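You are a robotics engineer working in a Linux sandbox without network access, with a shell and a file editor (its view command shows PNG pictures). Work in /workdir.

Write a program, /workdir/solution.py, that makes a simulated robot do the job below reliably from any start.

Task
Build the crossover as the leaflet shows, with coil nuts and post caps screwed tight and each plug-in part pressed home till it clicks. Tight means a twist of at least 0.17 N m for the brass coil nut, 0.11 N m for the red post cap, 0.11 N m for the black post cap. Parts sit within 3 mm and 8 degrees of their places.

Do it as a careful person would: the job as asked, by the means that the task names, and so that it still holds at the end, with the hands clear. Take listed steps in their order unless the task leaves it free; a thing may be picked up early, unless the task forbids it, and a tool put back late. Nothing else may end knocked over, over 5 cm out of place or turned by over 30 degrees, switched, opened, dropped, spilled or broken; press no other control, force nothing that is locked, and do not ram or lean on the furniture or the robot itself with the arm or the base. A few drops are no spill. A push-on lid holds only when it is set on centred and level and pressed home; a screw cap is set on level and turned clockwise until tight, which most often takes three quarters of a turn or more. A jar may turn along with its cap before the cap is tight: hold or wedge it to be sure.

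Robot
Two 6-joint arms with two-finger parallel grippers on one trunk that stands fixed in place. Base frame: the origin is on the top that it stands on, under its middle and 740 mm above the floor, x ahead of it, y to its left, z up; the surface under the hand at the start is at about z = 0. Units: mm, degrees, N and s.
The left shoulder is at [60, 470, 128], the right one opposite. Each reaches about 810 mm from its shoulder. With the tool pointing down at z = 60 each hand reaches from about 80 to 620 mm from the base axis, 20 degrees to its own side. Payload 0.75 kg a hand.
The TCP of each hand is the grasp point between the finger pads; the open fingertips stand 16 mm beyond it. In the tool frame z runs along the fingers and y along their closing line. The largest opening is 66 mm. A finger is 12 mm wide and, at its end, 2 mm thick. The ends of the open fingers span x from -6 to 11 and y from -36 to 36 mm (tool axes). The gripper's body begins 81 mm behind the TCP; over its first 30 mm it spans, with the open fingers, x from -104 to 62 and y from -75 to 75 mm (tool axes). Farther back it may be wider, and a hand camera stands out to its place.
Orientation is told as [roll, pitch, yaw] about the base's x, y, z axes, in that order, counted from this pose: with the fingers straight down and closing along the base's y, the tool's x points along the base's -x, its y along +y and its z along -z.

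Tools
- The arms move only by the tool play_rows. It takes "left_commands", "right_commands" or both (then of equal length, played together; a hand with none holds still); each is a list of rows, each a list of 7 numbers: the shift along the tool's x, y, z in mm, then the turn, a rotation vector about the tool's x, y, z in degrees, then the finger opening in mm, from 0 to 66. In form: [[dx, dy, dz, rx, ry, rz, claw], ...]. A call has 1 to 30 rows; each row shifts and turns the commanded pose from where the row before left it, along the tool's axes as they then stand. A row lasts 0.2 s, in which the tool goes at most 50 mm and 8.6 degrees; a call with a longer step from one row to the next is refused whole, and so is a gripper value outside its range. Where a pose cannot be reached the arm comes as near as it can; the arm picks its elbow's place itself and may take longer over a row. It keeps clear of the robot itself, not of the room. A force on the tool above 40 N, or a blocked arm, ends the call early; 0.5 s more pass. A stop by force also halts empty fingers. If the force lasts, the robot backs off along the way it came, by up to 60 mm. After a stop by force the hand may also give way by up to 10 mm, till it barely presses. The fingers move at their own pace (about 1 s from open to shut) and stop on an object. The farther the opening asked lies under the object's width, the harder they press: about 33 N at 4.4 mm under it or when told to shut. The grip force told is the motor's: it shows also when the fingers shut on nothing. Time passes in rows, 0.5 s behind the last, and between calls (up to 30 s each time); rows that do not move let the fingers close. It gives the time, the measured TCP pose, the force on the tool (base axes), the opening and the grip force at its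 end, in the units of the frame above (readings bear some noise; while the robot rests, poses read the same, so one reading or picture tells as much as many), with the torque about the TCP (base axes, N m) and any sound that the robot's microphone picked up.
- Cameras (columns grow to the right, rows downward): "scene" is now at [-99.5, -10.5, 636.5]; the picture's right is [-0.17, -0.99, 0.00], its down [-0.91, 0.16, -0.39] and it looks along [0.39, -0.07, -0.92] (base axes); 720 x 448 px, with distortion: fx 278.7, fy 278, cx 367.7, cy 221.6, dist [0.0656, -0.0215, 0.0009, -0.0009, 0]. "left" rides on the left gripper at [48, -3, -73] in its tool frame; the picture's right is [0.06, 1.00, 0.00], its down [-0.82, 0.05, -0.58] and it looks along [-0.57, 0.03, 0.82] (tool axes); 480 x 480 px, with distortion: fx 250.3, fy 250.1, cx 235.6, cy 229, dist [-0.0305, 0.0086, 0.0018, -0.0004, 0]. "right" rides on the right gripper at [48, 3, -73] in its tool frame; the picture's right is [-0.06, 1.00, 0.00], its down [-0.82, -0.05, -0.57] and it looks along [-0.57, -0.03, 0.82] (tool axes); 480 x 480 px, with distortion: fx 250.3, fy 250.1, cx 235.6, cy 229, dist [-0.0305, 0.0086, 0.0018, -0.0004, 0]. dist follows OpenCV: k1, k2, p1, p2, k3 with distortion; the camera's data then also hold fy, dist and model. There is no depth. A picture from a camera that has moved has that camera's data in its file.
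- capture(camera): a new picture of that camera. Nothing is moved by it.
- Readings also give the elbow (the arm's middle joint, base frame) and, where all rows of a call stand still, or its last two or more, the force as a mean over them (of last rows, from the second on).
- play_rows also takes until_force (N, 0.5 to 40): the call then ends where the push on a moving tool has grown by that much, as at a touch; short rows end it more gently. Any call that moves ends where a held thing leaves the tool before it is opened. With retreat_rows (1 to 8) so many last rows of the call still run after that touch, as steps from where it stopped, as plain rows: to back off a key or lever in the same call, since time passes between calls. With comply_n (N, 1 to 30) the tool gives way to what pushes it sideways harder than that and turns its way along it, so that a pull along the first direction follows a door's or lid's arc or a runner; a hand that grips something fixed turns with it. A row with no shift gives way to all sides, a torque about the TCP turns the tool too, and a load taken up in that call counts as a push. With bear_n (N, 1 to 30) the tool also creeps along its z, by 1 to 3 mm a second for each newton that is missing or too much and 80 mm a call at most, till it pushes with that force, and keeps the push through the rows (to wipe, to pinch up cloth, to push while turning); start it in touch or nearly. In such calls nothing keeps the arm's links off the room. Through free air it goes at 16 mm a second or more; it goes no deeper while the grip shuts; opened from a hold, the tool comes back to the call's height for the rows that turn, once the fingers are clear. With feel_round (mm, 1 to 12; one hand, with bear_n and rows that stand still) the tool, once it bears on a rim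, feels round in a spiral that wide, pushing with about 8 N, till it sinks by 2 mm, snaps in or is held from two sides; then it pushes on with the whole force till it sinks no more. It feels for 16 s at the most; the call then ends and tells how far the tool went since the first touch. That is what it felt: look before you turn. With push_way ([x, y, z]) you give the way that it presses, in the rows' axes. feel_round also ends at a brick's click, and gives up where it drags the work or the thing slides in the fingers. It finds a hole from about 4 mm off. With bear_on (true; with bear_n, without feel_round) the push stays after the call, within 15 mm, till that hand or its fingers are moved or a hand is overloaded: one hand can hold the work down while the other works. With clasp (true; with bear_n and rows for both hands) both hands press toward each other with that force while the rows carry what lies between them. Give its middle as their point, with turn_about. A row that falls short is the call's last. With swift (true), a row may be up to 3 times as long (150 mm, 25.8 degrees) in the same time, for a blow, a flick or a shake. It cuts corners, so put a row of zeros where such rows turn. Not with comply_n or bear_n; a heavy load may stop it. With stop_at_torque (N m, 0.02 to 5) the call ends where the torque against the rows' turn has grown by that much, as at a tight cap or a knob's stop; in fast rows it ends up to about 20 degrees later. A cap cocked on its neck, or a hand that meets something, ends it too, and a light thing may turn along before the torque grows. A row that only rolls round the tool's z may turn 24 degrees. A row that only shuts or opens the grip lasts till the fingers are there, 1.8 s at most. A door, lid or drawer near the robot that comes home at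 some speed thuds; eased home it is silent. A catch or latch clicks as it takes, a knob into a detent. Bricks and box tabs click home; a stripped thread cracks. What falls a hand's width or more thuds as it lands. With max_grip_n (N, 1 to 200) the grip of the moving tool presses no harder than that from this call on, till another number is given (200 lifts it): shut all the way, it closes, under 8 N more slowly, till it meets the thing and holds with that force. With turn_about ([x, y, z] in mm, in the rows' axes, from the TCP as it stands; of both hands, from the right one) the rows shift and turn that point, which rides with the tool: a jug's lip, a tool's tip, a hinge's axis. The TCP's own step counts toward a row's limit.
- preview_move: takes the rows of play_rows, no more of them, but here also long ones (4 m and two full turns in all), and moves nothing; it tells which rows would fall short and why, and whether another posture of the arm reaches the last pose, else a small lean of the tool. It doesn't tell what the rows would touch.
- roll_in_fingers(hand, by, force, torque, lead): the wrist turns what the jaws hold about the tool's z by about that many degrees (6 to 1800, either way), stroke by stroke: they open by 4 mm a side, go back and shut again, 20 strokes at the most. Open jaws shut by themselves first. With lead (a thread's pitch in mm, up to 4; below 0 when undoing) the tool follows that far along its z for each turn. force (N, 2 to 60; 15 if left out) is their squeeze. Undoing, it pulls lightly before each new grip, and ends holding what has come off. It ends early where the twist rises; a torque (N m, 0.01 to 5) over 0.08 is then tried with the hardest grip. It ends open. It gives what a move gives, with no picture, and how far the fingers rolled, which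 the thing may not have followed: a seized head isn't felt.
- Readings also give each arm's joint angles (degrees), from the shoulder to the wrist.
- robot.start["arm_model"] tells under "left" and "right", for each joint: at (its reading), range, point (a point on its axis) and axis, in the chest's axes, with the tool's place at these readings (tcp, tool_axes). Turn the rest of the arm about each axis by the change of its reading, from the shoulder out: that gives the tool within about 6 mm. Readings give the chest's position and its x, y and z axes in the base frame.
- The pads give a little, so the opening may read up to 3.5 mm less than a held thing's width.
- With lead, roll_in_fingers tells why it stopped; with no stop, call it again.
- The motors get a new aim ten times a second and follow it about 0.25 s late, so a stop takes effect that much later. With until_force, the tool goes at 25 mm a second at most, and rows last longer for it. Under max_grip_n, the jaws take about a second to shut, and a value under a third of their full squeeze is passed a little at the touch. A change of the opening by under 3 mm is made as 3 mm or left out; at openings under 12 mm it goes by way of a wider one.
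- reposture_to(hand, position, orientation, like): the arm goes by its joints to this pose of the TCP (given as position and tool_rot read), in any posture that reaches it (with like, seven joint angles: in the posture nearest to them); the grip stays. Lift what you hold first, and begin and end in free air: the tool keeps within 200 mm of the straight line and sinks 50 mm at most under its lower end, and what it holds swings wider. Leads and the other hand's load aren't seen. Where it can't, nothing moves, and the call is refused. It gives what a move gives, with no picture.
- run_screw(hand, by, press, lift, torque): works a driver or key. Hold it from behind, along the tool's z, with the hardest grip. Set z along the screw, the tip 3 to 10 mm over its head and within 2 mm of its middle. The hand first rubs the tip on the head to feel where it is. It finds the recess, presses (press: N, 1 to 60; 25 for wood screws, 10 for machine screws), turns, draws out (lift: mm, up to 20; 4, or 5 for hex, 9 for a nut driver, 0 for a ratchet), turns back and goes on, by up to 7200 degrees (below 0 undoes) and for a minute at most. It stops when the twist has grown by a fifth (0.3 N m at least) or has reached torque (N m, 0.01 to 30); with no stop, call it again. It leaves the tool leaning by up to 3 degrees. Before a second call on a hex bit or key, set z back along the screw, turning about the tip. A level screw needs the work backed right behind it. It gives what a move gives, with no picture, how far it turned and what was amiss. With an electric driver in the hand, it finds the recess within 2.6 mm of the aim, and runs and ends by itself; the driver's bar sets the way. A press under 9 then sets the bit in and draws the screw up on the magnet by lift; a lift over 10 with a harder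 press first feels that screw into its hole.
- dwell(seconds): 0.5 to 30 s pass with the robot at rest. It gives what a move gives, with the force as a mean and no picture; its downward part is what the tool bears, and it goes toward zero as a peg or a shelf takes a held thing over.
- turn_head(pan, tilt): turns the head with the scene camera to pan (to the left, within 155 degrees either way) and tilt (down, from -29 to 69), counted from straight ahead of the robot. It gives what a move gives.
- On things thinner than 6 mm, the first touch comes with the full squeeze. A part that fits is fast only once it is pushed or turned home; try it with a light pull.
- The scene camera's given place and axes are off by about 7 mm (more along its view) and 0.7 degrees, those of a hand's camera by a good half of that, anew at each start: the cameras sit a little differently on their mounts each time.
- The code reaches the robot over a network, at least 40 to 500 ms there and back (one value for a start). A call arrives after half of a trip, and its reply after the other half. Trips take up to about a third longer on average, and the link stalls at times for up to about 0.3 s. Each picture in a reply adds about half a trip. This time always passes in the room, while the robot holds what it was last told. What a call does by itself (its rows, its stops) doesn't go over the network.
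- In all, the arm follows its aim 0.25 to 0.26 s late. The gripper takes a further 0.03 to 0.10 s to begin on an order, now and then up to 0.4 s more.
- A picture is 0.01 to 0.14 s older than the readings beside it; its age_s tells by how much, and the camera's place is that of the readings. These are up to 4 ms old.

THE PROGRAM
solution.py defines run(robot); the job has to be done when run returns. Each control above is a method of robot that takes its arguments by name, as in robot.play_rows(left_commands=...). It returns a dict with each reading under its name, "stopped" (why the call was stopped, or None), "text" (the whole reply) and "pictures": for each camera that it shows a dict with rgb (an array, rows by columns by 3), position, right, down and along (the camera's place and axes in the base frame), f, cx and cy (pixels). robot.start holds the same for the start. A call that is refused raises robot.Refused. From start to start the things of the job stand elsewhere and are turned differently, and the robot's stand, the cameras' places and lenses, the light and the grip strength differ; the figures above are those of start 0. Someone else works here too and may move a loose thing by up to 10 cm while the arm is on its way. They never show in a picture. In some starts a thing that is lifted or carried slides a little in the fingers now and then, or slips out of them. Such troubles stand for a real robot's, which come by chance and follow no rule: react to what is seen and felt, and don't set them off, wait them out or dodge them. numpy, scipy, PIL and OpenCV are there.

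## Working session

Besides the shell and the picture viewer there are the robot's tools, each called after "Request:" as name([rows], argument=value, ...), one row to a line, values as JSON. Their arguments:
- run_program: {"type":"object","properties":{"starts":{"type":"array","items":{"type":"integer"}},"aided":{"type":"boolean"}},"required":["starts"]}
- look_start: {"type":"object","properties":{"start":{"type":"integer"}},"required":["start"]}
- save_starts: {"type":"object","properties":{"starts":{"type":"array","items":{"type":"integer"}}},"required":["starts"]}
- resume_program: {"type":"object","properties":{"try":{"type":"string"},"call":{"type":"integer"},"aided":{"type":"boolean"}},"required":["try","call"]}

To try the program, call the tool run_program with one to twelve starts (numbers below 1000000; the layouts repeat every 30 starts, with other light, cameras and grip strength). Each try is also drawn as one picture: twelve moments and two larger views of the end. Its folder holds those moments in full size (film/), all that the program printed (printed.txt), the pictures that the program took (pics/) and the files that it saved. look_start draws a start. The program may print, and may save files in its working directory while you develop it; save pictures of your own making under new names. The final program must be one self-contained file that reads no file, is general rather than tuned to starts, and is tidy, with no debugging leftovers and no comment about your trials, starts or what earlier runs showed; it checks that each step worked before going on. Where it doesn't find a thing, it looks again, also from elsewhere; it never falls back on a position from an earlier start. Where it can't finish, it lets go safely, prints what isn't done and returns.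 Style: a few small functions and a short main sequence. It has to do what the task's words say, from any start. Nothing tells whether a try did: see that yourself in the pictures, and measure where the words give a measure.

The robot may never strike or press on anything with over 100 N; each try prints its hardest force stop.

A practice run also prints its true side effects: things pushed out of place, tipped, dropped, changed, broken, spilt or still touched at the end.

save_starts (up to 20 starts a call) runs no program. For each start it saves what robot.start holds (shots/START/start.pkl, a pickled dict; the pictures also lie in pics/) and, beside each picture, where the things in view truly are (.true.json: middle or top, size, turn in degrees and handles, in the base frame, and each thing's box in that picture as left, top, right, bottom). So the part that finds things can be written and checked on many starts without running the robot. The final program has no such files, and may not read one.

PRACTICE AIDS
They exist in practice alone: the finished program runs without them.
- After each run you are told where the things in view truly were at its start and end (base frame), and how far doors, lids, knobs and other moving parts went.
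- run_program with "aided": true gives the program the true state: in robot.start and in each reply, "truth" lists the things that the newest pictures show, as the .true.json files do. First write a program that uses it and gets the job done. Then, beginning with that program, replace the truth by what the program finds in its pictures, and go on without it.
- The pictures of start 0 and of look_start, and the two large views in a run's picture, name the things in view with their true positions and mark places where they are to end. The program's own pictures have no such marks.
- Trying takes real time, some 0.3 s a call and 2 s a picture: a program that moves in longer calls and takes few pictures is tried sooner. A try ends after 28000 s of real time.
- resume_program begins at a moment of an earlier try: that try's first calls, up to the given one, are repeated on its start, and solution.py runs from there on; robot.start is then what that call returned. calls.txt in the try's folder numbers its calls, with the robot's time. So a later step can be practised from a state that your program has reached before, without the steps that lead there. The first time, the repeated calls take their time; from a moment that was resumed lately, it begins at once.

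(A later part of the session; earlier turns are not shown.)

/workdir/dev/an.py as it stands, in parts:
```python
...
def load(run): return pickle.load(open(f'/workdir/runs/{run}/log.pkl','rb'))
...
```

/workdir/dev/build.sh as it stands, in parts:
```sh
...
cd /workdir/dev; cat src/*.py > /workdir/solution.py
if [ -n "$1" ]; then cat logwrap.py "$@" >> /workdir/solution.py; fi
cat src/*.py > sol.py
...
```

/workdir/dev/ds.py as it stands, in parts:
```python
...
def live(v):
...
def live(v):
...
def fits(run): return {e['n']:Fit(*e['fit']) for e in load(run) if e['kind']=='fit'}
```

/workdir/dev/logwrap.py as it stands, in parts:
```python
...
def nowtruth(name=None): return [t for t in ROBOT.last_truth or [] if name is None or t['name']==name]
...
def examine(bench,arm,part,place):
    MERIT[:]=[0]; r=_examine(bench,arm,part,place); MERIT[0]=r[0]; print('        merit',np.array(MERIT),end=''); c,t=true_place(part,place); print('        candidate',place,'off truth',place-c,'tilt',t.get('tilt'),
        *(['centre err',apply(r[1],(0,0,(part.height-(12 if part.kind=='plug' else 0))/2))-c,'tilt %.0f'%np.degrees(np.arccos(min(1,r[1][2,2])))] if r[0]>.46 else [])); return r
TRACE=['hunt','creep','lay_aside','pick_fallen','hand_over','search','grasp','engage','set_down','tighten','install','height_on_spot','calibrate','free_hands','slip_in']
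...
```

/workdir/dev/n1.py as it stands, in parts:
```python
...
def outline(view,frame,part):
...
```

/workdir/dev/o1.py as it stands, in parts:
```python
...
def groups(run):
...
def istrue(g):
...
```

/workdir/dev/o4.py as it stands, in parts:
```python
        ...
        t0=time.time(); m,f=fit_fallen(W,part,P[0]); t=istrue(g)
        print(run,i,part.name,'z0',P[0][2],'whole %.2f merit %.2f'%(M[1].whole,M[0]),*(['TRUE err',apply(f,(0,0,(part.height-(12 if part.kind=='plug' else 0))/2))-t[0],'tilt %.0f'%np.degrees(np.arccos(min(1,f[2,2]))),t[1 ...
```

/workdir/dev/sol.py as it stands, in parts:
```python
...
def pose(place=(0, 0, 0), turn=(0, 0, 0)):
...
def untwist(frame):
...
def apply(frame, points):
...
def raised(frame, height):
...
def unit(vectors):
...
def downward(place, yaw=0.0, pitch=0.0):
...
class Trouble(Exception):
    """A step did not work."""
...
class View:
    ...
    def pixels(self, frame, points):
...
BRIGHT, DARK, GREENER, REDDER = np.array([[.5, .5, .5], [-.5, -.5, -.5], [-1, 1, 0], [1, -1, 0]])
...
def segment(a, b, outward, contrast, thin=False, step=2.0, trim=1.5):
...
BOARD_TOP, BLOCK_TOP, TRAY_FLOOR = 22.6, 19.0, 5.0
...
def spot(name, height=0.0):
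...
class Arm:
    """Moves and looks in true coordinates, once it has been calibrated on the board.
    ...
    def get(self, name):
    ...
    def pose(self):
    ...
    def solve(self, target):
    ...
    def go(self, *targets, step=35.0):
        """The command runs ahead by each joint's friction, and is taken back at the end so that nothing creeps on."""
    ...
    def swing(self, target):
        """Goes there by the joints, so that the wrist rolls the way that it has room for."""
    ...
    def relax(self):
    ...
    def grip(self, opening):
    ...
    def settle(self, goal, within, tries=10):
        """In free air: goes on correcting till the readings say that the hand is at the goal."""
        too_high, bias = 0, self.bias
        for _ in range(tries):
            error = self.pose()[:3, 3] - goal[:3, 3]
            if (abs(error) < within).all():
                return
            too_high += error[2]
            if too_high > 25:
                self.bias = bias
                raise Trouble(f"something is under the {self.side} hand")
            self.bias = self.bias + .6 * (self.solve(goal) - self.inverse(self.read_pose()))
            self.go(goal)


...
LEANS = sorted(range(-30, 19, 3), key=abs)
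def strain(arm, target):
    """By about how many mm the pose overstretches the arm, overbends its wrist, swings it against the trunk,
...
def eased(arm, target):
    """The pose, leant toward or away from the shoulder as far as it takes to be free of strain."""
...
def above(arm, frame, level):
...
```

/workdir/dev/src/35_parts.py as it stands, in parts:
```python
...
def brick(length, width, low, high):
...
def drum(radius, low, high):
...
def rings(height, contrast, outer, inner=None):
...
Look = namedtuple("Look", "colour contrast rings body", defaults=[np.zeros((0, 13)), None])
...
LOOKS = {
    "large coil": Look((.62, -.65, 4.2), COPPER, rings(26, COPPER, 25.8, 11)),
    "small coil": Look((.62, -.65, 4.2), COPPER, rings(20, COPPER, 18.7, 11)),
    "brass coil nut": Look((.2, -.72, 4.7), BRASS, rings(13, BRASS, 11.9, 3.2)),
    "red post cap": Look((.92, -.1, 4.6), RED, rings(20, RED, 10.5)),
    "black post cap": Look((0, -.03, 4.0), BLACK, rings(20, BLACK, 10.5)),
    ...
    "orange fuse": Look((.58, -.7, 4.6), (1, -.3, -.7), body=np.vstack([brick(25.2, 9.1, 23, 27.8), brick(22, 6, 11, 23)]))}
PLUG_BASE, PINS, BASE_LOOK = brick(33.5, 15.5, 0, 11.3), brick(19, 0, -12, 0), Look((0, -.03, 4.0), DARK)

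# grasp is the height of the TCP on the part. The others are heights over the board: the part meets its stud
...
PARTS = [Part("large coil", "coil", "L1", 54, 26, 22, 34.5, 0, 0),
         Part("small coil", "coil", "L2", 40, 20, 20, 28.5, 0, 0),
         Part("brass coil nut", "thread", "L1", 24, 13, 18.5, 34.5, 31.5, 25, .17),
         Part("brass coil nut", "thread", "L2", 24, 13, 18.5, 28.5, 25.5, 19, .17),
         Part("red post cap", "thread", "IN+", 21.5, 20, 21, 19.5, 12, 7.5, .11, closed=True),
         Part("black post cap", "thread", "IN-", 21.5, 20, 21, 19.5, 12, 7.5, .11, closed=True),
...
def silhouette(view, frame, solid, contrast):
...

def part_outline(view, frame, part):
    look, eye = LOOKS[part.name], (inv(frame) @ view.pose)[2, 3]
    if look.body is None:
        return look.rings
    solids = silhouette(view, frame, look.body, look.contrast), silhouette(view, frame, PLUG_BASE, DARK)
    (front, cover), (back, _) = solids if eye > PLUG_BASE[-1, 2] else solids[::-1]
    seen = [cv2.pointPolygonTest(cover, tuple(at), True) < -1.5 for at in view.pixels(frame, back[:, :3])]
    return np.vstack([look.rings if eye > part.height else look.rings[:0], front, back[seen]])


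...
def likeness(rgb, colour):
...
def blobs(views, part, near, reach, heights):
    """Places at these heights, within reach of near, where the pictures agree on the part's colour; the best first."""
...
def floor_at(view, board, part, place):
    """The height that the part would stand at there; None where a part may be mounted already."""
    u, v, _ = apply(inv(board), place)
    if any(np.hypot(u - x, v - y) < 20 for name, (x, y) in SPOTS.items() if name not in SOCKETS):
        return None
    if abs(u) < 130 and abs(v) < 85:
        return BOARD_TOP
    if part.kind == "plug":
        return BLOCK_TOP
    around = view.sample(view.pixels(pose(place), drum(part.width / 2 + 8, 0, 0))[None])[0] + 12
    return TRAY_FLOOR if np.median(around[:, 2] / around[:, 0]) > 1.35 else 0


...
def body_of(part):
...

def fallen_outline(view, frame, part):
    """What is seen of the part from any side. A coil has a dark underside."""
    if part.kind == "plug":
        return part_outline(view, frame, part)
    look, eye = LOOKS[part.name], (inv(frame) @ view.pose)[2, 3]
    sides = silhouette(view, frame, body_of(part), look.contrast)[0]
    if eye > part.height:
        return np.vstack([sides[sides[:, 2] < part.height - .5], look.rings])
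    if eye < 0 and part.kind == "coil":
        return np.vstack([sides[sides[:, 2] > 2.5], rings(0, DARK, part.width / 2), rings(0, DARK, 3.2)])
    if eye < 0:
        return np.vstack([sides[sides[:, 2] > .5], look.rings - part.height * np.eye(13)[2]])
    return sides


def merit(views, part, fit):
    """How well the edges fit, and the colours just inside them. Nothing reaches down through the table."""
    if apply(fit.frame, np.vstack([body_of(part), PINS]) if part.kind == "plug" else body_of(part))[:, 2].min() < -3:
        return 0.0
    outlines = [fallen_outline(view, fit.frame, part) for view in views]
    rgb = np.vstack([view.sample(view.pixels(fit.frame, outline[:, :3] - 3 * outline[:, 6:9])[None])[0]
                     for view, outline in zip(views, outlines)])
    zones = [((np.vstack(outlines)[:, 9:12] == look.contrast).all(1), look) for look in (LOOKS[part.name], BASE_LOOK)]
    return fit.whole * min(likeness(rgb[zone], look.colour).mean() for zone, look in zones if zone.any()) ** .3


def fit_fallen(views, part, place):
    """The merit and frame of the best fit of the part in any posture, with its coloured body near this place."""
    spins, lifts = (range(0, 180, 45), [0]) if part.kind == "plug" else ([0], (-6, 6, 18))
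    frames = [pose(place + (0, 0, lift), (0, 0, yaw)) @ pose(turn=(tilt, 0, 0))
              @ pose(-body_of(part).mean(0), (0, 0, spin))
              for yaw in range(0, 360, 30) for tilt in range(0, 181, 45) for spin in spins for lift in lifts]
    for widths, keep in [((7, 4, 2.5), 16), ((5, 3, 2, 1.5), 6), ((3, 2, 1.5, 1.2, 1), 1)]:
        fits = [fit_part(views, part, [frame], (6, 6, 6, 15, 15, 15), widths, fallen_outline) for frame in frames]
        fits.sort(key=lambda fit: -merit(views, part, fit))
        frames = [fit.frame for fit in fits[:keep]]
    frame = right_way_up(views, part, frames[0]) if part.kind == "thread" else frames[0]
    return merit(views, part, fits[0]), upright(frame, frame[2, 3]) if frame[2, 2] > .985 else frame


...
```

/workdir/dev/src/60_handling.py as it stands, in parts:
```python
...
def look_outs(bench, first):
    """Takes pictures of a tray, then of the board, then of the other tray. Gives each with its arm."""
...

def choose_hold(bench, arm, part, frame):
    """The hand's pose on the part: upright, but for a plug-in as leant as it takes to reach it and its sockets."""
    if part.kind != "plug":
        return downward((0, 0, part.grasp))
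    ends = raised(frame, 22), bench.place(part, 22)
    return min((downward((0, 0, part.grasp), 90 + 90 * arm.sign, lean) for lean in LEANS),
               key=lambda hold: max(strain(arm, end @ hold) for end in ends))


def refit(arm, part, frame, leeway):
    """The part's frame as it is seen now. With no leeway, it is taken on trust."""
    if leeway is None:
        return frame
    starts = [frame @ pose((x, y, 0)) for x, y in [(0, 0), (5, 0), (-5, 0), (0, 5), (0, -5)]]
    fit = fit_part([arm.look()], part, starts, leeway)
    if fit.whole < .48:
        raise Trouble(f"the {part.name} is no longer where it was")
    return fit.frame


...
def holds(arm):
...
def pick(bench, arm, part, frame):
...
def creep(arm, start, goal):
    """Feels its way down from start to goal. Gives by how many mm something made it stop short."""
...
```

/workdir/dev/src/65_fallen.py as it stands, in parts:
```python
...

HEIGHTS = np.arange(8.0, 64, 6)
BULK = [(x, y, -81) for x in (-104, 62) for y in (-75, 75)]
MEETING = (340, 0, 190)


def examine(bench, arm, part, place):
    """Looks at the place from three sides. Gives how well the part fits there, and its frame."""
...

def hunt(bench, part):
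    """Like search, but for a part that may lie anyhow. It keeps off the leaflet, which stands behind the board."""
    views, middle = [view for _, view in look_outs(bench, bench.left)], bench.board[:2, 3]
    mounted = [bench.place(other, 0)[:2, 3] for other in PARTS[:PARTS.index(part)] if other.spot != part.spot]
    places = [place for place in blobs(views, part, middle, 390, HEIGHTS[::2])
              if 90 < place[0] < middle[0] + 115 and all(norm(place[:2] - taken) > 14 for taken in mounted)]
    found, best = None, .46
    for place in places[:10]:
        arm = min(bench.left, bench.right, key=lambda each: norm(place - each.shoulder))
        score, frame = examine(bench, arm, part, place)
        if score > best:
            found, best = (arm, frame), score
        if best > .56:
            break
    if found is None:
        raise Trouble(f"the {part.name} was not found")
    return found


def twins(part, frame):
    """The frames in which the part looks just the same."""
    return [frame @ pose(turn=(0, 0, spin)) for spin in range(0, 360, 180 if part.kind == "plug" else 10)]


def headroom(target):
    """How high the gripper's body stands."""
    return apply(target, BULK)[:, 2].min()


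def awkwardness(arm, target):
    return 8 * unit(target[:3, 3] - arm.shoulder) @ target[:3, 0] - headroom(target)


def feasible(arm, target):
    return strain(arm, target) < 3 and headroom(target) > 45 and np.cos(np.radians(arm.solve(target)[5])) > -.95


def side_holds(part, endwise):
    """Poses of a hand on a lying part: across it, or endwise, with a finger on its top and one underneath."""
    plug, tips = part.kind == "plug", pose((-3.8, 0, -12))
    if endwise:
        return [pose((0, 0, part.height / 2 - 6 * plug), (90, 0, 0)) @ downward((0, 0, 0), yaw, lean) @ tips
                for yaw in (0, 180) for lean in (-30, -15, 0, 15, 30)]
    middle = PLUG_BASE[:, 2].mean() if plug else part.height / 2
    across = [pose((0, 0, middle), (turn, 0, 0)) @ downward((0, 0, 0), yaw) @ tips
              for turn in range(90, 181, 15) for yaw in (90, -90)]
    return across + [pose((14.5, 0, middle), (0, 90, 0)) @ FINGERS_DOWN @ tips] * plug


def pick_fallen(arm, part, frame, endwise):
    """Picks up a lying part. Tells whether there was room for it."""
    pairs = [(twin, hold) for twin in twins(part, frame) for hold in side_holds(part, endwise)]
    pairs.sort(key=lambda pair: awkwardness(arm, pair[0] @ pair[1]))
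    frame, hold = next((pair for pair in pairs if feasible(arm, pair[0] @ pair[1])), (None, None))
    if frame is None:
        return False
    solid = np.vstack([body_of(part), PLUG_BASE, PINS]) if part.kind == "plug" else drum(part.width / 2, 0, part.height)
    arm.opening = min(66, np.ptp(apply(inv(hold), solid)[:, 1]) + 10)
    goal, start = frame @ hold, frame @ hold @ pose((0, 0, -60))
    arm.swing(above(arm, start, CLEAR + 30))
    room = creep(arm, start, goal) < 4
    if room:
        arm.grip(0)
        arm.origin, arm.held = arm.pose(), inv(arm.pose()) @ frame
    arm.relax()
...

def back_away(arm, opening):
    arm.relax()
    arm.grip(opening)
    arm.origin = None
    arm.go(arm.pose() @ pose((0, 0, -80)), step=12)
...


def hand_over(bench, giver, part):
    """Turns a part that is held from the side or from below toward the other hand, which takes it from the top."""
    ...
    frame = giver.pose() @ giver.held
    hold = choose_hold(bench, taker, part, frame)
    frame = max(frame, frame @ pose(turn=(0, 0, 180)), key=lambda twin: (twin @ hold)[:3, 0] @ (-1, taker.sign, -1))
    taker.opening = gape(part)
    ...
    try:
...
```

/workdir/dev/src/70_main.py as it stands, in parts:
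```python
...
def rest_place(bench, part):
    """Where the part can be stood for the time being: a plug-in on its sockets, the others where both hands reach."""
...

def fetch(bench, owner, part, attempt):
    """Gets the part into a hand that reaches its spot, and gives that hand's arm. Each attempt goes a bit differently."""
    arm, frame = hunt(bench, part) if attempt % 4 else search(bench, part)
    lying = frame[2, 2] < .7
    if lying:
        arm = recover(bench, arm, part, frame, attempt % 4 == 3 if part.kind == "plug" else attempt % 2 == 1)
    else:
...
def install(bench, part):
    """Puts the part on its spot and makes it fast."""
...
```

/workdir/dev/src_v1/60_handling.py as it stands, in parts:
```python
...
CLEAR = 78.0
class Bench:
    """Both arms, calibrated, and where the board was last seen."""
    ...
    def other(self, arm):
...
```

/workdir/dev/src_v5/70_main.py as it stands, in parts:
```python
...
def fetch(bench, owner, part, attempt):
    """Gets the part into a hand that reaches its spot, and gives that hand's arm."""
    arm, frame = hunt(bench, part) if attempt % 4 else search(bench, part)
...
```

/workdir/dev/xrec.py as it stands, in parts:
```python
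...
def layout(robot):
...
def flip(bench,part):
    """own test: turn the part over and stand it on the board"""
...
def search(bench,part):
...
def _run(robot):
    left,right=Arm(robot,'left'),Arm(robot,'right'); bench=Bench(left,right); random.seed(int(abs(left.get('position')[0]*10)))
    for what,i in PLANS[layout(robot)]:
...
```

```bash
cd /workdir/dev; python3 - <<'E'
def sub(p,old,new):
    s=open(p).read(); assert s.count(old)==1,(p,old,s.count(old)); open(p,'w').write(s.replace(old,new))
p='src/35_parts.py'
sub(p,'''    return fit.whole * min(likeness(rgb[zone], look.colour).mean() for zone, look in zones if zone.any()) ** .3''',
'''    return fit.whole * min(1, *(4 * likeness(rgb[zone], look.colour).mean() for zone, look in zones if zone.any()))''')
sub(p,'''    if part.kind == "plug":
        return part_outline(view, frame, part)
    look, eye = LOOKS[part.name], (inv(frame) @ view.pose)[2, 3]
''','''    look, eye = LOOKS[part.name], (inv(frame) @ view.pose)[2, 3]
    if part.kind == "plug":
        pins = PIN_LINES if eye < 0 else uncovered(view, frame, PIN_LINES, silhouette(view, frame, PLUG_BASE, DARK)[1])
        return np.vstack([part_outline(view, frame, part), pins])
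''')
sub(p,'''    seen = [cv2.pointPolygonTest(cover, tuple(at), True) < -1.5 for at in view.pixels(frame, back[:, :3])]
    return np.vstack([look.rings if eye > part.height else look.rings[:0], front, back[seen]])
''','''    return np.vstack([look.rings if eye > part.height else look.rings[:0], front, uncovered(view, frame, back, cover)])
''')
sub(p,'''def part_outline(''','''def uncovered(view, frame, outline, cover):
    return outline[[cv2.pointPolygonTest(cover, tuple(at), True) < -1.5 for at in view.pixels(frame, outline[:, :3])]]


def part_outline(''')
sub(p,'PLUG_BASE, PINS, BASE_LOOK = brick(33.5, 15.5, 0, 11.3), brick(19, 0, -12, 0), Look((0, -.03, 4.0), DARK)',
'''PLUG_BASE, PINS, BASE_LOOK = brick(33.5, 15.5, 0, 11.3), brick(19, 0, -12, 0), Look((0, -.03, 4.0), DARK)
PIN_LINES = np.vstack([segment((x, 0, 0), (x, 0, -12), (1, 1, 0), BRIGHT, thin=True, step=1) for x in (-9.5, 9.5)])''')
sub('src/65_fallen.py','found, best = None, .46','found, best = None, .5')
sub('src/65_fallen.py','if best > .56:','if best > .61:')
sub('logwrap.py','r[0]>.46','r[0]>.5')
E
./build.sh xnone.py; sed -i 's/        print(run,i,part.name/        if t or M[0]>.48: print(run,i,part.name/' o4.py
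(OMP_NUM_THREADS=1 timeout 570 python3 o4.py plug,thread $(cd ../runs; ls -d 033_* 035_*) > o1.txt 2>&1 &  OMP_NUM_THREADS=1 timeout 570 python3 o4.py plug $(cd ../runs; ls -d 032_*) > o2.txt 2>&1; wait); cat o1.txt o2.txt
```

```text
033_start130 24 brass coil nut z0 14.0 whole 0.71 merit 0.71 TRUE err [-0.64 -0.65 -0.55] tilt 0 0 8s
033_start131 0 white resistor z0 14.0 whole 0.70 merit 0.70 TRUE err [-0.19 -0.06 -0.69] tilt 87 90 8s
033_start131 3 orange fuse z0 32.0 whole 0.71 merit 0.71 TRUE err [-0.1  -0.5  -0.43] tilt 75 73 9s
033_start133 0 yellow capacitor z0 32.0 whole 0.80 merit 0.80 TRUE err [-0.2  -0.22  1.96] tilt 90 89 12s
033_start134 0 black post cap z0 32.0 whole 0.71 merit 0.71 TRUE err [ 0.51 -0.33  0.36] tilt 176 180 7s
033_start134 1 red capacitor z0 38.0 whole 0.70 merit 0.70 TRUE err [-0.12 -0.32 -0.46] tilt 71 72 8s
033_start136 6 green resistor z0 26.0 whole 0.75 merit 0.75 TRUE err [-0.19 -0.85  1.06] tilt 95 90 12s
033_start145 0 red post cap z0 50.0 whole 0.64 merit 0.64 TRUE err [-0.64 -1.6  -0.04] tilt 0 0 5s
033_start145 3 orange fuse z0 32.0 whole 0.78 merit 0.78 TRUE err [-1.09 -0.52  1.4 ] tilt 91 90 8s
035_start131 0 white resistor z0 38.0 whole 0.84 merit 0.84 TRUE err [-1.09 -0.6  -0.49] tilt 0 0 8s
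035_start131 1 orange fuse z0 14.0 whole 0.70 merit 0.70 TRUE err [-1.43  0.4   1.07] tilt 88 90 8s
035_start131 2 orange fuse z0 32.0 whole 0.79 merit 0.79 TRUE err [-0.52  0.39  0.9 ] tilt 88 90 9s
035_start133 0 yellow capacitor z0 26.0 whole 0.73 merit 0.73 TRUE err [ 1.04 -0.29  1.29] tilt 90 89 11s
035_start133 1 green resistor z0 14.0 whole 0.79 merit 0.79 TRUE err [ 0.05 -0.34  1.2 ] tilt 94 90 11s
035_start133 2 green resistor z0 38.0 whole 0.69 merit 0.69 TRUE err [0.38 0.08 0.7 ] tilt 94 90 13s
035_start134 1 brass coil nut z0 14.0 whole 0.68 merit 0.68 TRUE err [-0.18 -1.07 -2.2 ] tilt 0 0 8s
035_start134 2 blue plug-in capacitor z0 38.0 whole 0.74 merit 0.74 TRUE err [0.34 0.26 0.53] tilt 90 90 14s
035_start136 2 green resistor z0 8.0 whole 0.71 merit 0.71 TRUE err [-0.82 -0.61  1.65] tilt 113 109 12s
035_start145 0 red post cap z0 20.0 whole 0.57 merit 0.57 TRUE err [0.58 0.31 0.53] tilt 28 90 8s
035_start145 1 red post cap z0 50.0 whole 0.57 merit 0.57 5s
035_start145 2 red post cap z0 8.0 whole 0.52 merit 0.52 7s
035_start145 3 red post cap z0 8.0 whole 0.50 merit 0.50 7s
035_start145 25 orange fuse z0 20.0 whole 0.72 merit 0.72 TRUE err [0.37 0.49 0.42] tilt 127 123 8s
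032_start100 3 green resistor z0 32.0 whole 0.65 merit 0.65 TRUE err [-0.71  0.19  1.08] tilt 95 90 12s
032_start101 1 orange fuse z0 32.0 whole 0.51 merit 0.51 9s
032_start101 3 orange fuse z0 20.0 whole 0.72 merit 0.72 TRUE err [-0.14 -0.09  0.42] tilt 68 72 9s
032_start101 4 orange fuse z0 8.0 whole 0.51 merit 0.51 8s
032_start101 5 orange fuse z0 26.0 whole 0.48 merit 0.48 9s
032_start103 2 red capacitor z0 56.0 whole 0.84 merit 0.84 TRUE err [0.88 0.41 0.95] tilt 0 0 9s
032_start104 1 blue plug-in capacitor z0 32.0 whole 0.78 merit 0.78 TRUE err [-0.06 -0.72 -0.15] tilt 100 100 12s
032_start106 17 green resistor z0 20.0 whole 0.53 merit 0.53 11s
032_start106 19 green resistor z0 38.0 whole 0.66 merit 0.66 TRUE err [-0.19 -0.12  1.21] tilt 113 109 12s
032_start107 1 blue plug-in capacitor z0 32.0 whole 0.68 merit 0.68 TRUE err [-0.22 -0.48  2.11] tilt 89 90 11s
```

```bash
cd /workdir/dev; python3 - <<'E'
def sub(p,old,new):
    s=open(p).read(); assert s.count(old)==1,(p,old,s.count(old)); open(p,'w').write(s.replace(old,new))
p='src/35_parts.py'
sub(p,'''        frames = [fit.frame for fit in fits[:keep]]
''','''        postures = {}
        for fit in fits:
            postures.setdefault((*np.round(3 * fit.frame[:3, 2]), len(spins) > 1 and abs(fit.frame[2, 0]) > .5), fit.frame)
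        frames = [*postures.values()][:keep]
''')
sub(p,"[((7, 4, 2.5), 16), ((5, 3, 2, 1.5), 6), ((3, 2, 1.5, 1.2, 1), 1)]","[((7, 4, 2.5), 30), ((4, 3, 2, 1.5), 10), ((3, 2, 1.5, 1.2, 1), 1)]")
E
./build.sh xnone.py
(OMP_NUM_THREADS=1 timeout 500 python3 o4.py plug,thread,coil $(cd ../runs; ls -d 035_*) > o1.txt 2>&1 &  OMP_NUM_THREADS=1 timeout 500 python3 o4.py thread,coil $(cd ../runs; ls -d 032_* 033_*) > o2.txt 2>&1; wait); cat o1.txt o2.txt
```

```text
035_start130 6 large coil z0 8.0 whole 0.56 merit 0.56 TRUE err [-2.59 -0.12 -0.71] tilt 153 180 10s
035_start131 0 white resistor z0 38.0 whole 0.84 merit 0.84 TRUE err [-1.09 -0.6  -0.49] tilt 0 0 9s
035_start131 1 orange fuse z0 14.0 whole 0.70 merit 0.70 TRUE err [-1.42  0.41  1.08] tilt 88 90 8s
035_start131 2 orange fuse z0 32.0 whole 0.79 merit 0.79 TRUE err [-0.54  0.4   0.91] tilt 88 90 9s
035_start133 0 yellow capacitor z0 26.0 whole 0.72 merit 0.72 TRUE err [ 1.03 -0.3   1.27] tilt 90 89 12s
035_start133 1 green resistor z0 14.0 whole 0.79 merit 0.79 TRUE err [ 0.04 -0.35  1.2 ] tilt 94 90 12s
035_start133 2 green resistor z0 38.0 whole 0.69 merit 0.69 TRUE err [0.38 0.08 0.7 ] tilt 94 90 12s
035_start134 0 large coil z0 8.0 whole 0.84 merit 0.84 TRUE err [-0.1  -0.08 -1.18] tilt 0 0 9s
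035_start134 1 brass coil nut z0 14.0 whole 0.68 merit 0.68 TRUE err [-0.25 -1.08 -2.19] tilt 0 0 8s
035_start134 2 blue plug-in capacitor z0 38.0 whole 0.74 merit 0.74 TRUE err [0.34 0.29 0.51] tilt 90 90 13s
035_start136 0 small coil z0 8.0 whole 0.53 merit 0.53 9s
035_start136 1 small coil z0 8.0 whole 0.82 merit 0.82 TRUE err [ 0.17 -0.72 -0.53] tilt 18 18 9s
035_start136 2 green resistor z0 8.0 whole 0.71 merit 0.71 TRUE err [-0.83 -0.61  1.65] tilt 113 109 11s
035_start145 0 red post cap z0 20.0 whole 0.65 merit 0.65 TRUE err [-0.29  0.83  2.13] tilt 89 90 7s
035_start145 1 red post cap z0 50.0 whole 0.57 merit 0.57 5s
035_start145 2 red post cap z0 8.0 whole 0.52 merit 0.52 7s
035_start145 3 red post cap z0 8.0 whole 0.50 merit 0.50 7s
035_start145 25 orange fuse z0 20.0 whole 0.72 merit 0.72 TRUE err [0.36 0.47 0.41] tilt 127 123 8s
032_start100 0 red post cap z0 20.0 whole 0.73 merit 0.73 TRUE err [ 1.24 -1.7   1.13] tilt 0 0 7s
032_start100 1 red post cap z0 14.0 whole 0.73 merit 0.73 TRUE err [ 0.08 -0.07  2.13] tilt 93 90 7s
032_start101 0 black post cap z0 8.0 whole 0.75 merit 0.75 TRUE err [ 0.09 -0.95 -0.2 ] tilt 0 0 7s
032_start103 0 black post cap z0 26.0 whole 0.72 merit 0.72 TRUE err [ 0.08 -0.39  0.8 ] tilt 91 90 7s
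032_start104 0 red post cap z0 20.0 whole 0.72 merit 0.72 TRUE err [-1.2  -0.05  0.49] tilt 0 0 8s
032_start106 0 red post cap z0 20.0 whole 0.77 merit 0.77 TRUE err [-0.68 -2.15 -0.21] tilt 0 0 8s
032_start106 1 red post cap z0 20.0 whole 0.76 merit 0.76 TRUE err [-0.82 -0.    1.1 ] tilt 0 0 8s
032_start107 0 red post cap z0 20.0 whole 0.74 merit 0.74 TRUE err [-0.68 -1.6   0.25] tilt 0 0 7s
033_start130 6 large coil z0 8.0 whole 0.78 merit 0.78 TRUE err [ 0.15 -0.53 -0.14] tilt 177 180 10s
033_start130 24 brass coil nut z0 14.0 whole 0.71 merit 0.71 TRUE err [-0.32 -0.5  -0.6 ] tilt 0 0 7s
033_start134 0 black post cap z0 32.0 whole 0.71 merit 0.71 TRUE err [ 0.38 -0.32  0.43] tilt 175 180 7s
033_start136 0 small coil z0 8.0 whole 0.53 merit 0.53 9s
033_start136 1 small coil z0 8.0 whole 0.84 merit 0.84 TRUE err [0.21 0.23 0.36] tilt 0 0 9s
033_start136 3 small coil z0 8.0 whole 0.84 merit 0.84 TRUE err [ 0.74 -0.1   0.  ] tilt 0 0 9s
033_start145 0 red post cap z0 50.0 whole 0.64 merit 0.64 TRUE err [-1.58 -1.54  0.12] tilt 0 0 5s
```

```bash
cd /workdir/dev; python3 - <<'E'
def sub(p,old,new):
    s=open(p).read(); assert s.count(old)==1,(p,old,s.count(old)); open(p,'w').write(s.replace(old,new))
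def between(p,a,b,new):
    s=open(p).read(); i=s.index(a); j=s.index(b,i) if b else len(s); open(p,'w').write(s[:i]+new+s[j:])
p='src/35_parts.py'
sub(p,"([0], (-6, 6, 18))","([0], (-4, 10, 24))")
sub(p,"def fallen_outline(",'''def hull_of(part):
    if part.kind == "plug":
        return np.vstack([body_of(part), PLUG_BASE, PINS])
    return drum(part.width / 2, 0, part.height)


def fallen_outline(''')
sub(p,'''    if apply(fit.frame, np.vstack([body_of(part), PINS]) if part.kind == "plug" else body_of(part))[:, 2].min() < -3:''','''    if apply(fit.frame, hull_of(part))[:, 2].min() < -4:''')
sub(p,'''            postures.setdefault((*np.round(3 * fit.frame[:3, 2]), len(spins) > 1 and abs(fit.frame[2, 0]) > .5), fit.frame)
''','''            on_end = part.kind == "plug" and abs(fit.frame[2, 0]) > .5
            postures.setdefault((*np.round(3 * fit.frame[:3, 2]), on_end), fit.frame)
''')
between('src/60_handling.py','def choose_hold','def refit','''def choose_hold(bench, arm, part, frame):
    """The hand's pose on the part: upright, or as leant as it takes to reach it, and a plug-in's sockets too."""
    ends, yaw, slack = [raised(frame, 22)], 0, 8
    if part.kind == "plug":
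        ends, yaw, slack = ends + [bench.place(part, 22)], 90 + 90 * arm.sign, 0
    return min((downward((0, 0, part.grasp), yaw, lean) for lean in LEANS),
               key=lambda hold: max(slack, *(strain(arm, end @ hold) for end in ends)))


''')
p='src/65_fallen.py'
sub(p,"MEETING = (340, 0, 190)\n","TIPS = pose((-3.8, 0, -12))\nMEETING = (340, 0, 190)\n")
between(p,'def hunt','def twins','''def hunt(bench, part, least):
    """Like search, but for a part that may lie anyhow; None if nothing has this merit.

    It keeps off the leaflet, which stands behind the board."""
    views, middle = [view for _, view in look_outs(bench, bench.left)], bench.board[:2, 3]
    mounted = [bench.place(other, 0)[:2, 3] for other in PARTS[:PARTS.index(part)] if other.spot != part.spot]
    places = [place for place in blobs(views, part, middle, 390, HEIGHTS[::2])
              if 90 < place[0] < middle[0] + 115 and all(norm(place[:2] - taken) > 14 for taken in mounted)]
    found = None
    for place in places[:10]:
        arm = min(bench.left, bench.right, key=lambda each: norm(place - each.shoulder))
        score, frame = examine(bench, arm, part, place)
        if score > least:
            found, least = (arm, frame), score
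        if score > SURE:
            break
    return found


''')
sub(p,"HEIGHTS = np.arange(8.0, 64, 6)\n","HEIGHTS = np.arange(8.0, 64, 6)\nLIKELY, SURE = .5, .61\n")
between(p,'def headroom','def back_away','''def headroom(target):
    """How high the gripper's body stands."""
    return apply(target, BULK)[:, 2].min()


def twistedness(arm, target):
    return unit(target[:3, 3] - arm.shoulder) @ target[:3, 0]


def feasible(arm, target):
    return strain(arm, target) < 3 and headroom(target) > 45 and np.cos(np.radians(arm.solve(target)[5])) > -.95


def side_holds(part):
    """Two families of holds that leave room for the other hand to take the part from the top."""
    def family(place, turns, yaw):
        return [pose(place, turn) @ downward((0, 0, 0), yaw + flip) @ TIPS for turn in turns for flip in (0, 180)]

    middle = PLUG_BASE[:, 2].mean() if part.kind == "plug" else part.height / 2
    across = family((0, 0, middle), [(turn, 0, 0) for turn in range(90, 181, 15)], 90)
    if part.kind == "plug":
        return [across, family((14.5, 0, middle), [(0, turn, 0) for turn in range(90, 136, 15)], 0)]
    return [across, family((0, 0, middle), [(90, 0, 0)], 0)]


def span(part, frame, hand):
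    """Where the part begins and ends along the jaws' line."""
    along = apply(inv(hand) @ frame, hull_of(part))[:, 1]
    return np.array([along.min(), along.max()])


def pinches(arm, part, frame):
    """Upright poses of the hand on a lying part, from all sides; the narrowest first."""
    level = min(frame[:3, :2].T, key=lambda axis: abs(axis[2]))
    hands = [eased(arm, downward(apply(frame, (0, 0, part.height / 2)), yaw))
             for yaw in np.degrees(np.arctan2(level[1], level[0])) + np.arange(0, 360, 45)]
    hands = [hand @ pose((0, span(part, frame, hand).mean(), 0)) @ TIPS for hand in hands if twistedness(arm, hand) < 0]
    return sorted(hands, key=lambda hand: np.ptp(span(part, frame, hand)))


def pick_fallen(arm, part, frame, goal):
    """Picks up a lying part with the hand at goal. Tells whether the fingers had room."""
    start = goal @ pose((0, 0, -60))
    arm.opening = min(66, np.ptp(span(part, frame, goal)) + 10)
    arm.swing(above(arm, start, CLEAR + 30))
    room = creep(arm, start, goal) < 4
    if room:
        arm.grip(0)
        arm.origin, arm.held = arm.pose(), inv(arm.pose()) @ frame
    arm.relax()
    arm.go(raised(arm.pose(), 18), step=5)
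    arm.go(above(arm, arm.pose(), CLEAR + 80))
    if room and not holds(arm):
        raise Trouble(f"the {part.name} is not in the fingers")
    return room


def lay_aside(bench, arm, part):
    """Lays the part down in the open; a plug-in in the emptied left tray, or on the last spot to be filled."""
    place = rest_place(bench, part)[:3, 3]
    if part.kind == "plug":
        place = apply(bench.board, (-262, 0, TRAY_FLOOR - BOARD_TOP) if arm is bench.left else spot(PARTS[-1].spot))
    goal = eased(arm, downward(place + (0, 0, 20), -90 * arm.sign))
    arm.swing(above(arm, goal, CLEAR + 50))
    creep(arm, raised(goal, 28), raised(goal, -12))
    back_away(arm, 66)


def recover(bench, arm, part, frame, attempt):
    """Gets a lying part into the other hand, held from the top. Out of a tight spot it is only laid aside."""
    for family in side_holds(part)[::-1 if attempt % 2 else 1]:
        ways = sorted(((twin, twin @ hold) for twin in twins(part, frame) for hold in family),
                      key=lambda way: 8 * twistedness(arm, way[1]) - headroom(way[1]))
        way = next((way for way in ways if feasible(arm, way[1])), None)
        if way and pick_fallen(arm, part, *way):
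            return hand_over(bench, arm, part)
    if any(feasible(arm, hand) and pick_fallen(arm, part, frame, hand) for hand in pinches(arm, part, frame)):
        lay_aside(bench, arm, part)
    raise Trouble(f"there was no room to take the {part.name} where it lay")


''')
sub(p,"    hold = choose_hold(bench, taker, part, frame)\n","    hold = choose_hold(bench, taker, part, rest_place(bench, part))\n")
p='src/70_main.py'
sub(p,'''    arm, frame = hunt(bench, part) if attempt % 4 else search(bench, part)
''','''    arm, frame = attempt and hunt(bench, part, LIKELY if attempt % 2 else SURE) or search(bench, part)
''')
sub(p,'''attempt % 4 == 3 if part.kind == "plug" else attempt % 2 == 1)''','attempt)')
sub(p,'''    """Gets the part into a hand that reaches its spot, and gives that hand's arm. Each attempt goes a bit differently."""''','''    """Gets the part into a hand that reaches its spot, and gives that hand's arm."""''')
E
cat >> xrec.py <<'E'
def narrow(bench,part):
    """own test: stand a plug-in on its narrow end on the board"""
    arm,frame=search(bench,part); pick(bench,arm,part,frame); arm.go(above(arm,arm.pose(),160))
    goal=downward(apply(bench.board,(60,-20,0))+(0,0,62),90,-62)
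    arm.swing(raised(goal,70)); creep(arm,raised(goal,10),raised(goal,-50)); back_away(arm,40); print('NARROW',nowtruth(part.name))
def _run(robot):
    left,right=Arm(robot,'left'),Arm(robot,'right'); bench=Bench(left,right); random.seed(int(abs(left.get('position')[0]*10))+SEED)
    for what,i in PLANS[layout(robot)]:
        print('TEST',what,PARTS[i].name)
        try:
            if what=='flip': flip(bench,PARTS[i]); SKIP[0]=1
            if what=='narrow': narrow(bench,PARTS[i]); SKIP[0]=1
            if what=='drop': ARMED[0]=1
            install(bench,PARTS[i])
        except Trouble as t: print('TROUBLE',t)
E
python3 - <<'E'
s=open('/workdir/dev/xrec.py').read()
s=s.replace("random.seed(int(abs(left.get('position')[0]*10))+SEED)","random.seed(int(abs(left.get('position')[0]*10)))")
s=s.replace("    arm.swing(raised(goal,70))","    goal=min((downward(goal[:3,3],y,-62) for y in (90,-90)),key=lambda g:-headroom(g)+5*strain(arm,g))\n    arm.swing(raised(goal,70))")
open('/workdir/dev/xrec.py','w').write(s)
E
cat > xshort.py <<'E'
ATTEMPTS=5
PLANS={10:[('plain',0),('flip',2),('drop',5)],11:[('narrow',7),('drop',8)],13:[('drop',1),('drop',3),('drop',9)],14:[('drop',4),('drop',5),('narrow',9)],16:[('drop',1),('drop',10)],25:[('drop',4),('drop',11)]}
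E
./build.sh xrec.py xshort.py; python3 lint.py; python3 - <<'E'
import sys; sys.path.insert(0,'/workdir/dev')
from ds import *
for run,name in (('035_start136','green resistor'),('035_start145','orange fuse'),('035_start145','red post cap')):
    from o1 import groups,istrue,aim
    g=[g for g in groups(run) if g[0].part.name==name and istrue(g)][0]; W=[live(v) for v in g]; part=g[0].part
    m,f=fit_fallen(W,part,blobs(W,part,aim(g),16,HEIGHTS)[0])
    M=[e for e in load(run) if e['kind']=='mark'][0]; k=0 if g[0].side=='left' else 1
    a=Arm.__new__(Arm); a.__dict__.update(M['arms'][k]); a.reading=M['readings'][k]
    for fam in side_holds(part):
        ways=sorted(((t,t@h) for t in twins(part,f) for h in fam),key=lambda w:8*twistedness(a,w[1])-headroom(w[1])); w=next((w for w in ways if feasible(a,w[1])),None)
        print(name,'family',w and (untwist(w[1]),headroom(w[1])))
    for h in pinches(a,part,f): print('  pinch',untwist(h),span(part,f,h),feasible(a,h),strain(a,h))
E
```

```text
unused {'run'}
long [271, 632] 1294 lines
green resistor family (array([ 307.29, -132.77,   23.  ,  -51.05,  164.58,    4.07]), np.float64(94.05326882609499))
green resistor family None
  pinch [ 303.31 -130.8    20.29 -159.29   83.82    0.  ] [-16.32  16.32] True 0
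  pinch [ 304.24 -134.78   20.29  -53.36  171.91    0.  ] [-16.8  16.8] True 0
  pinch [ 305.25 -135.38   20.29   16.48  179.24   -0.  ] [-19.69  19.69] True 0
  pinch [ 304.06 -133.61   20.29 -115.09  138.4     0.  ] [-19.73  19.73] True 0
orange fuse family None
orange fuse family None
  pinch [ 194.77 -131.15   31.81 -123.46  130.99    0.  ] [-15.2  15.2] True 0
  pinch [ 195.65 -130.77   31.81 -164.19   73.77    0.  ] [-18.68  18.68] True 0
  pinch [ 197.77 -130.72   31.81  -63.94  168.26    0.  ] [-18.94  18.94] True 0
  pinch [ 200.51 -132.29   31.81    5.32  179.92   -0.  ] [-22.05  22.05] True 0
red post cap family (array([203.52, 252.02,  29.02, 134.55, 114.67,   5.78]), np.float64(101.9475140742516))
red post cap family (array([207.86, 255.17,  29.4 ,  13.92, 174.59,   0.68]), np.float64(103.82752095373762))
  pinch [208.89 255.17  29.12  14.59 179.41  -0.  ] [-10.16  10.16] True 0
  pinch [204.49 252.04  29.12 137.18 116.54  -0.  ] [-10.75  10.75] True 0
  pinch [202.04 253.58  29.12 171.34  55.17  -0.  ] [-14.64  14.64] True 0
  pinch [207.34 252.68  29.12  82.14 160.17  -0.  ] [-14.65  14.65] True 0
```

```bash
cd /workdir; ls; cat dev/build.sh; ls dev dev/src; wc -l solution.py
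```

```text
dev
pics
runs
shots
solution.py
start0
#!/bin/bash
# build.sh            -> final program;  build.sh exp.py -> program + experiment (its run() wins)
cd /workdir/dev; cat src/*.py > /workdir/solution.py
if [ -n "$1" ]; then cat logwrap.py "$@" >> /workdir/solution.py; fi
cat src/*.py > sol.py
python3 -m py_compile /workdir/solution.py && rm -rf /workdir/__pycache__
dev:
an.py
b1.py
b2.pkl
b2.py
b3.py
b4.py
b5.py
b6.py
b7.py
b8.pkl
b8.py
build.sh
c1.py
cache.py
chain_027_start15.pkl
chain_027_start4.pkl
chain_027_start8.pkl
chain_027_start9.pkl
chain_028_start33.pkl
chain_028_start35.pkl
chain_028_start38.pkl
chain_028_start4.pkl
chain_028_start45.pkl
chain_028_start52.pkl
data_025_start3.pkl
data_026_start12.pkl
data_026_start19.pkl
data_026_start22.pkl
data_026_start4.pkl
data_026_start5.pkl
data_026_start8.pkl
ds.py
e2.py
e3.py
e4.py
e5.py
e6.py
f1.py
f2.py
f3.pkl
f3.py
j1.py
j2.py
k1.py
k10.pkl
k10.py
k11.py
k12.py
k2.py
k3.py
k4.py
k5.pkl
k5.py
k6.py
k7.py
k8.py
k9.py
layouts.pkl
lint.py
logwrap.py
m1.py
m2.py
m3.py
m4.py
m5.py
m6.py
m7.py
m8.py
m9.py
mont.py
n1.py
n2.py
n3.py
n4.py
n5.py
n6.py
n7.py
n8.py
n9.py
o1.py
o1.txt
o2.py
o2.txt
o3.py
o4.py
o5.py
o5a.pkl
o5b.pkl
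o6.py
old
p1.py
q1.py
r1.py
r2.py
show.sh
sol.py
src
src_v1
src_v2
src_v3
src_v4
src_v5
t1.py
t2.py
t3.py
v1.py
xcommon.py
xdrop.py
xlib.py
xnone.py
xprev.py
xrec.py
xshort.py

dev/src:
10_geometry.py
20_vision.py
30_board.py
35_parts.py
40_arm.py
50_setup.py
60_handling.py
65_fallen.py
70_main.py
1481 solution.py
```

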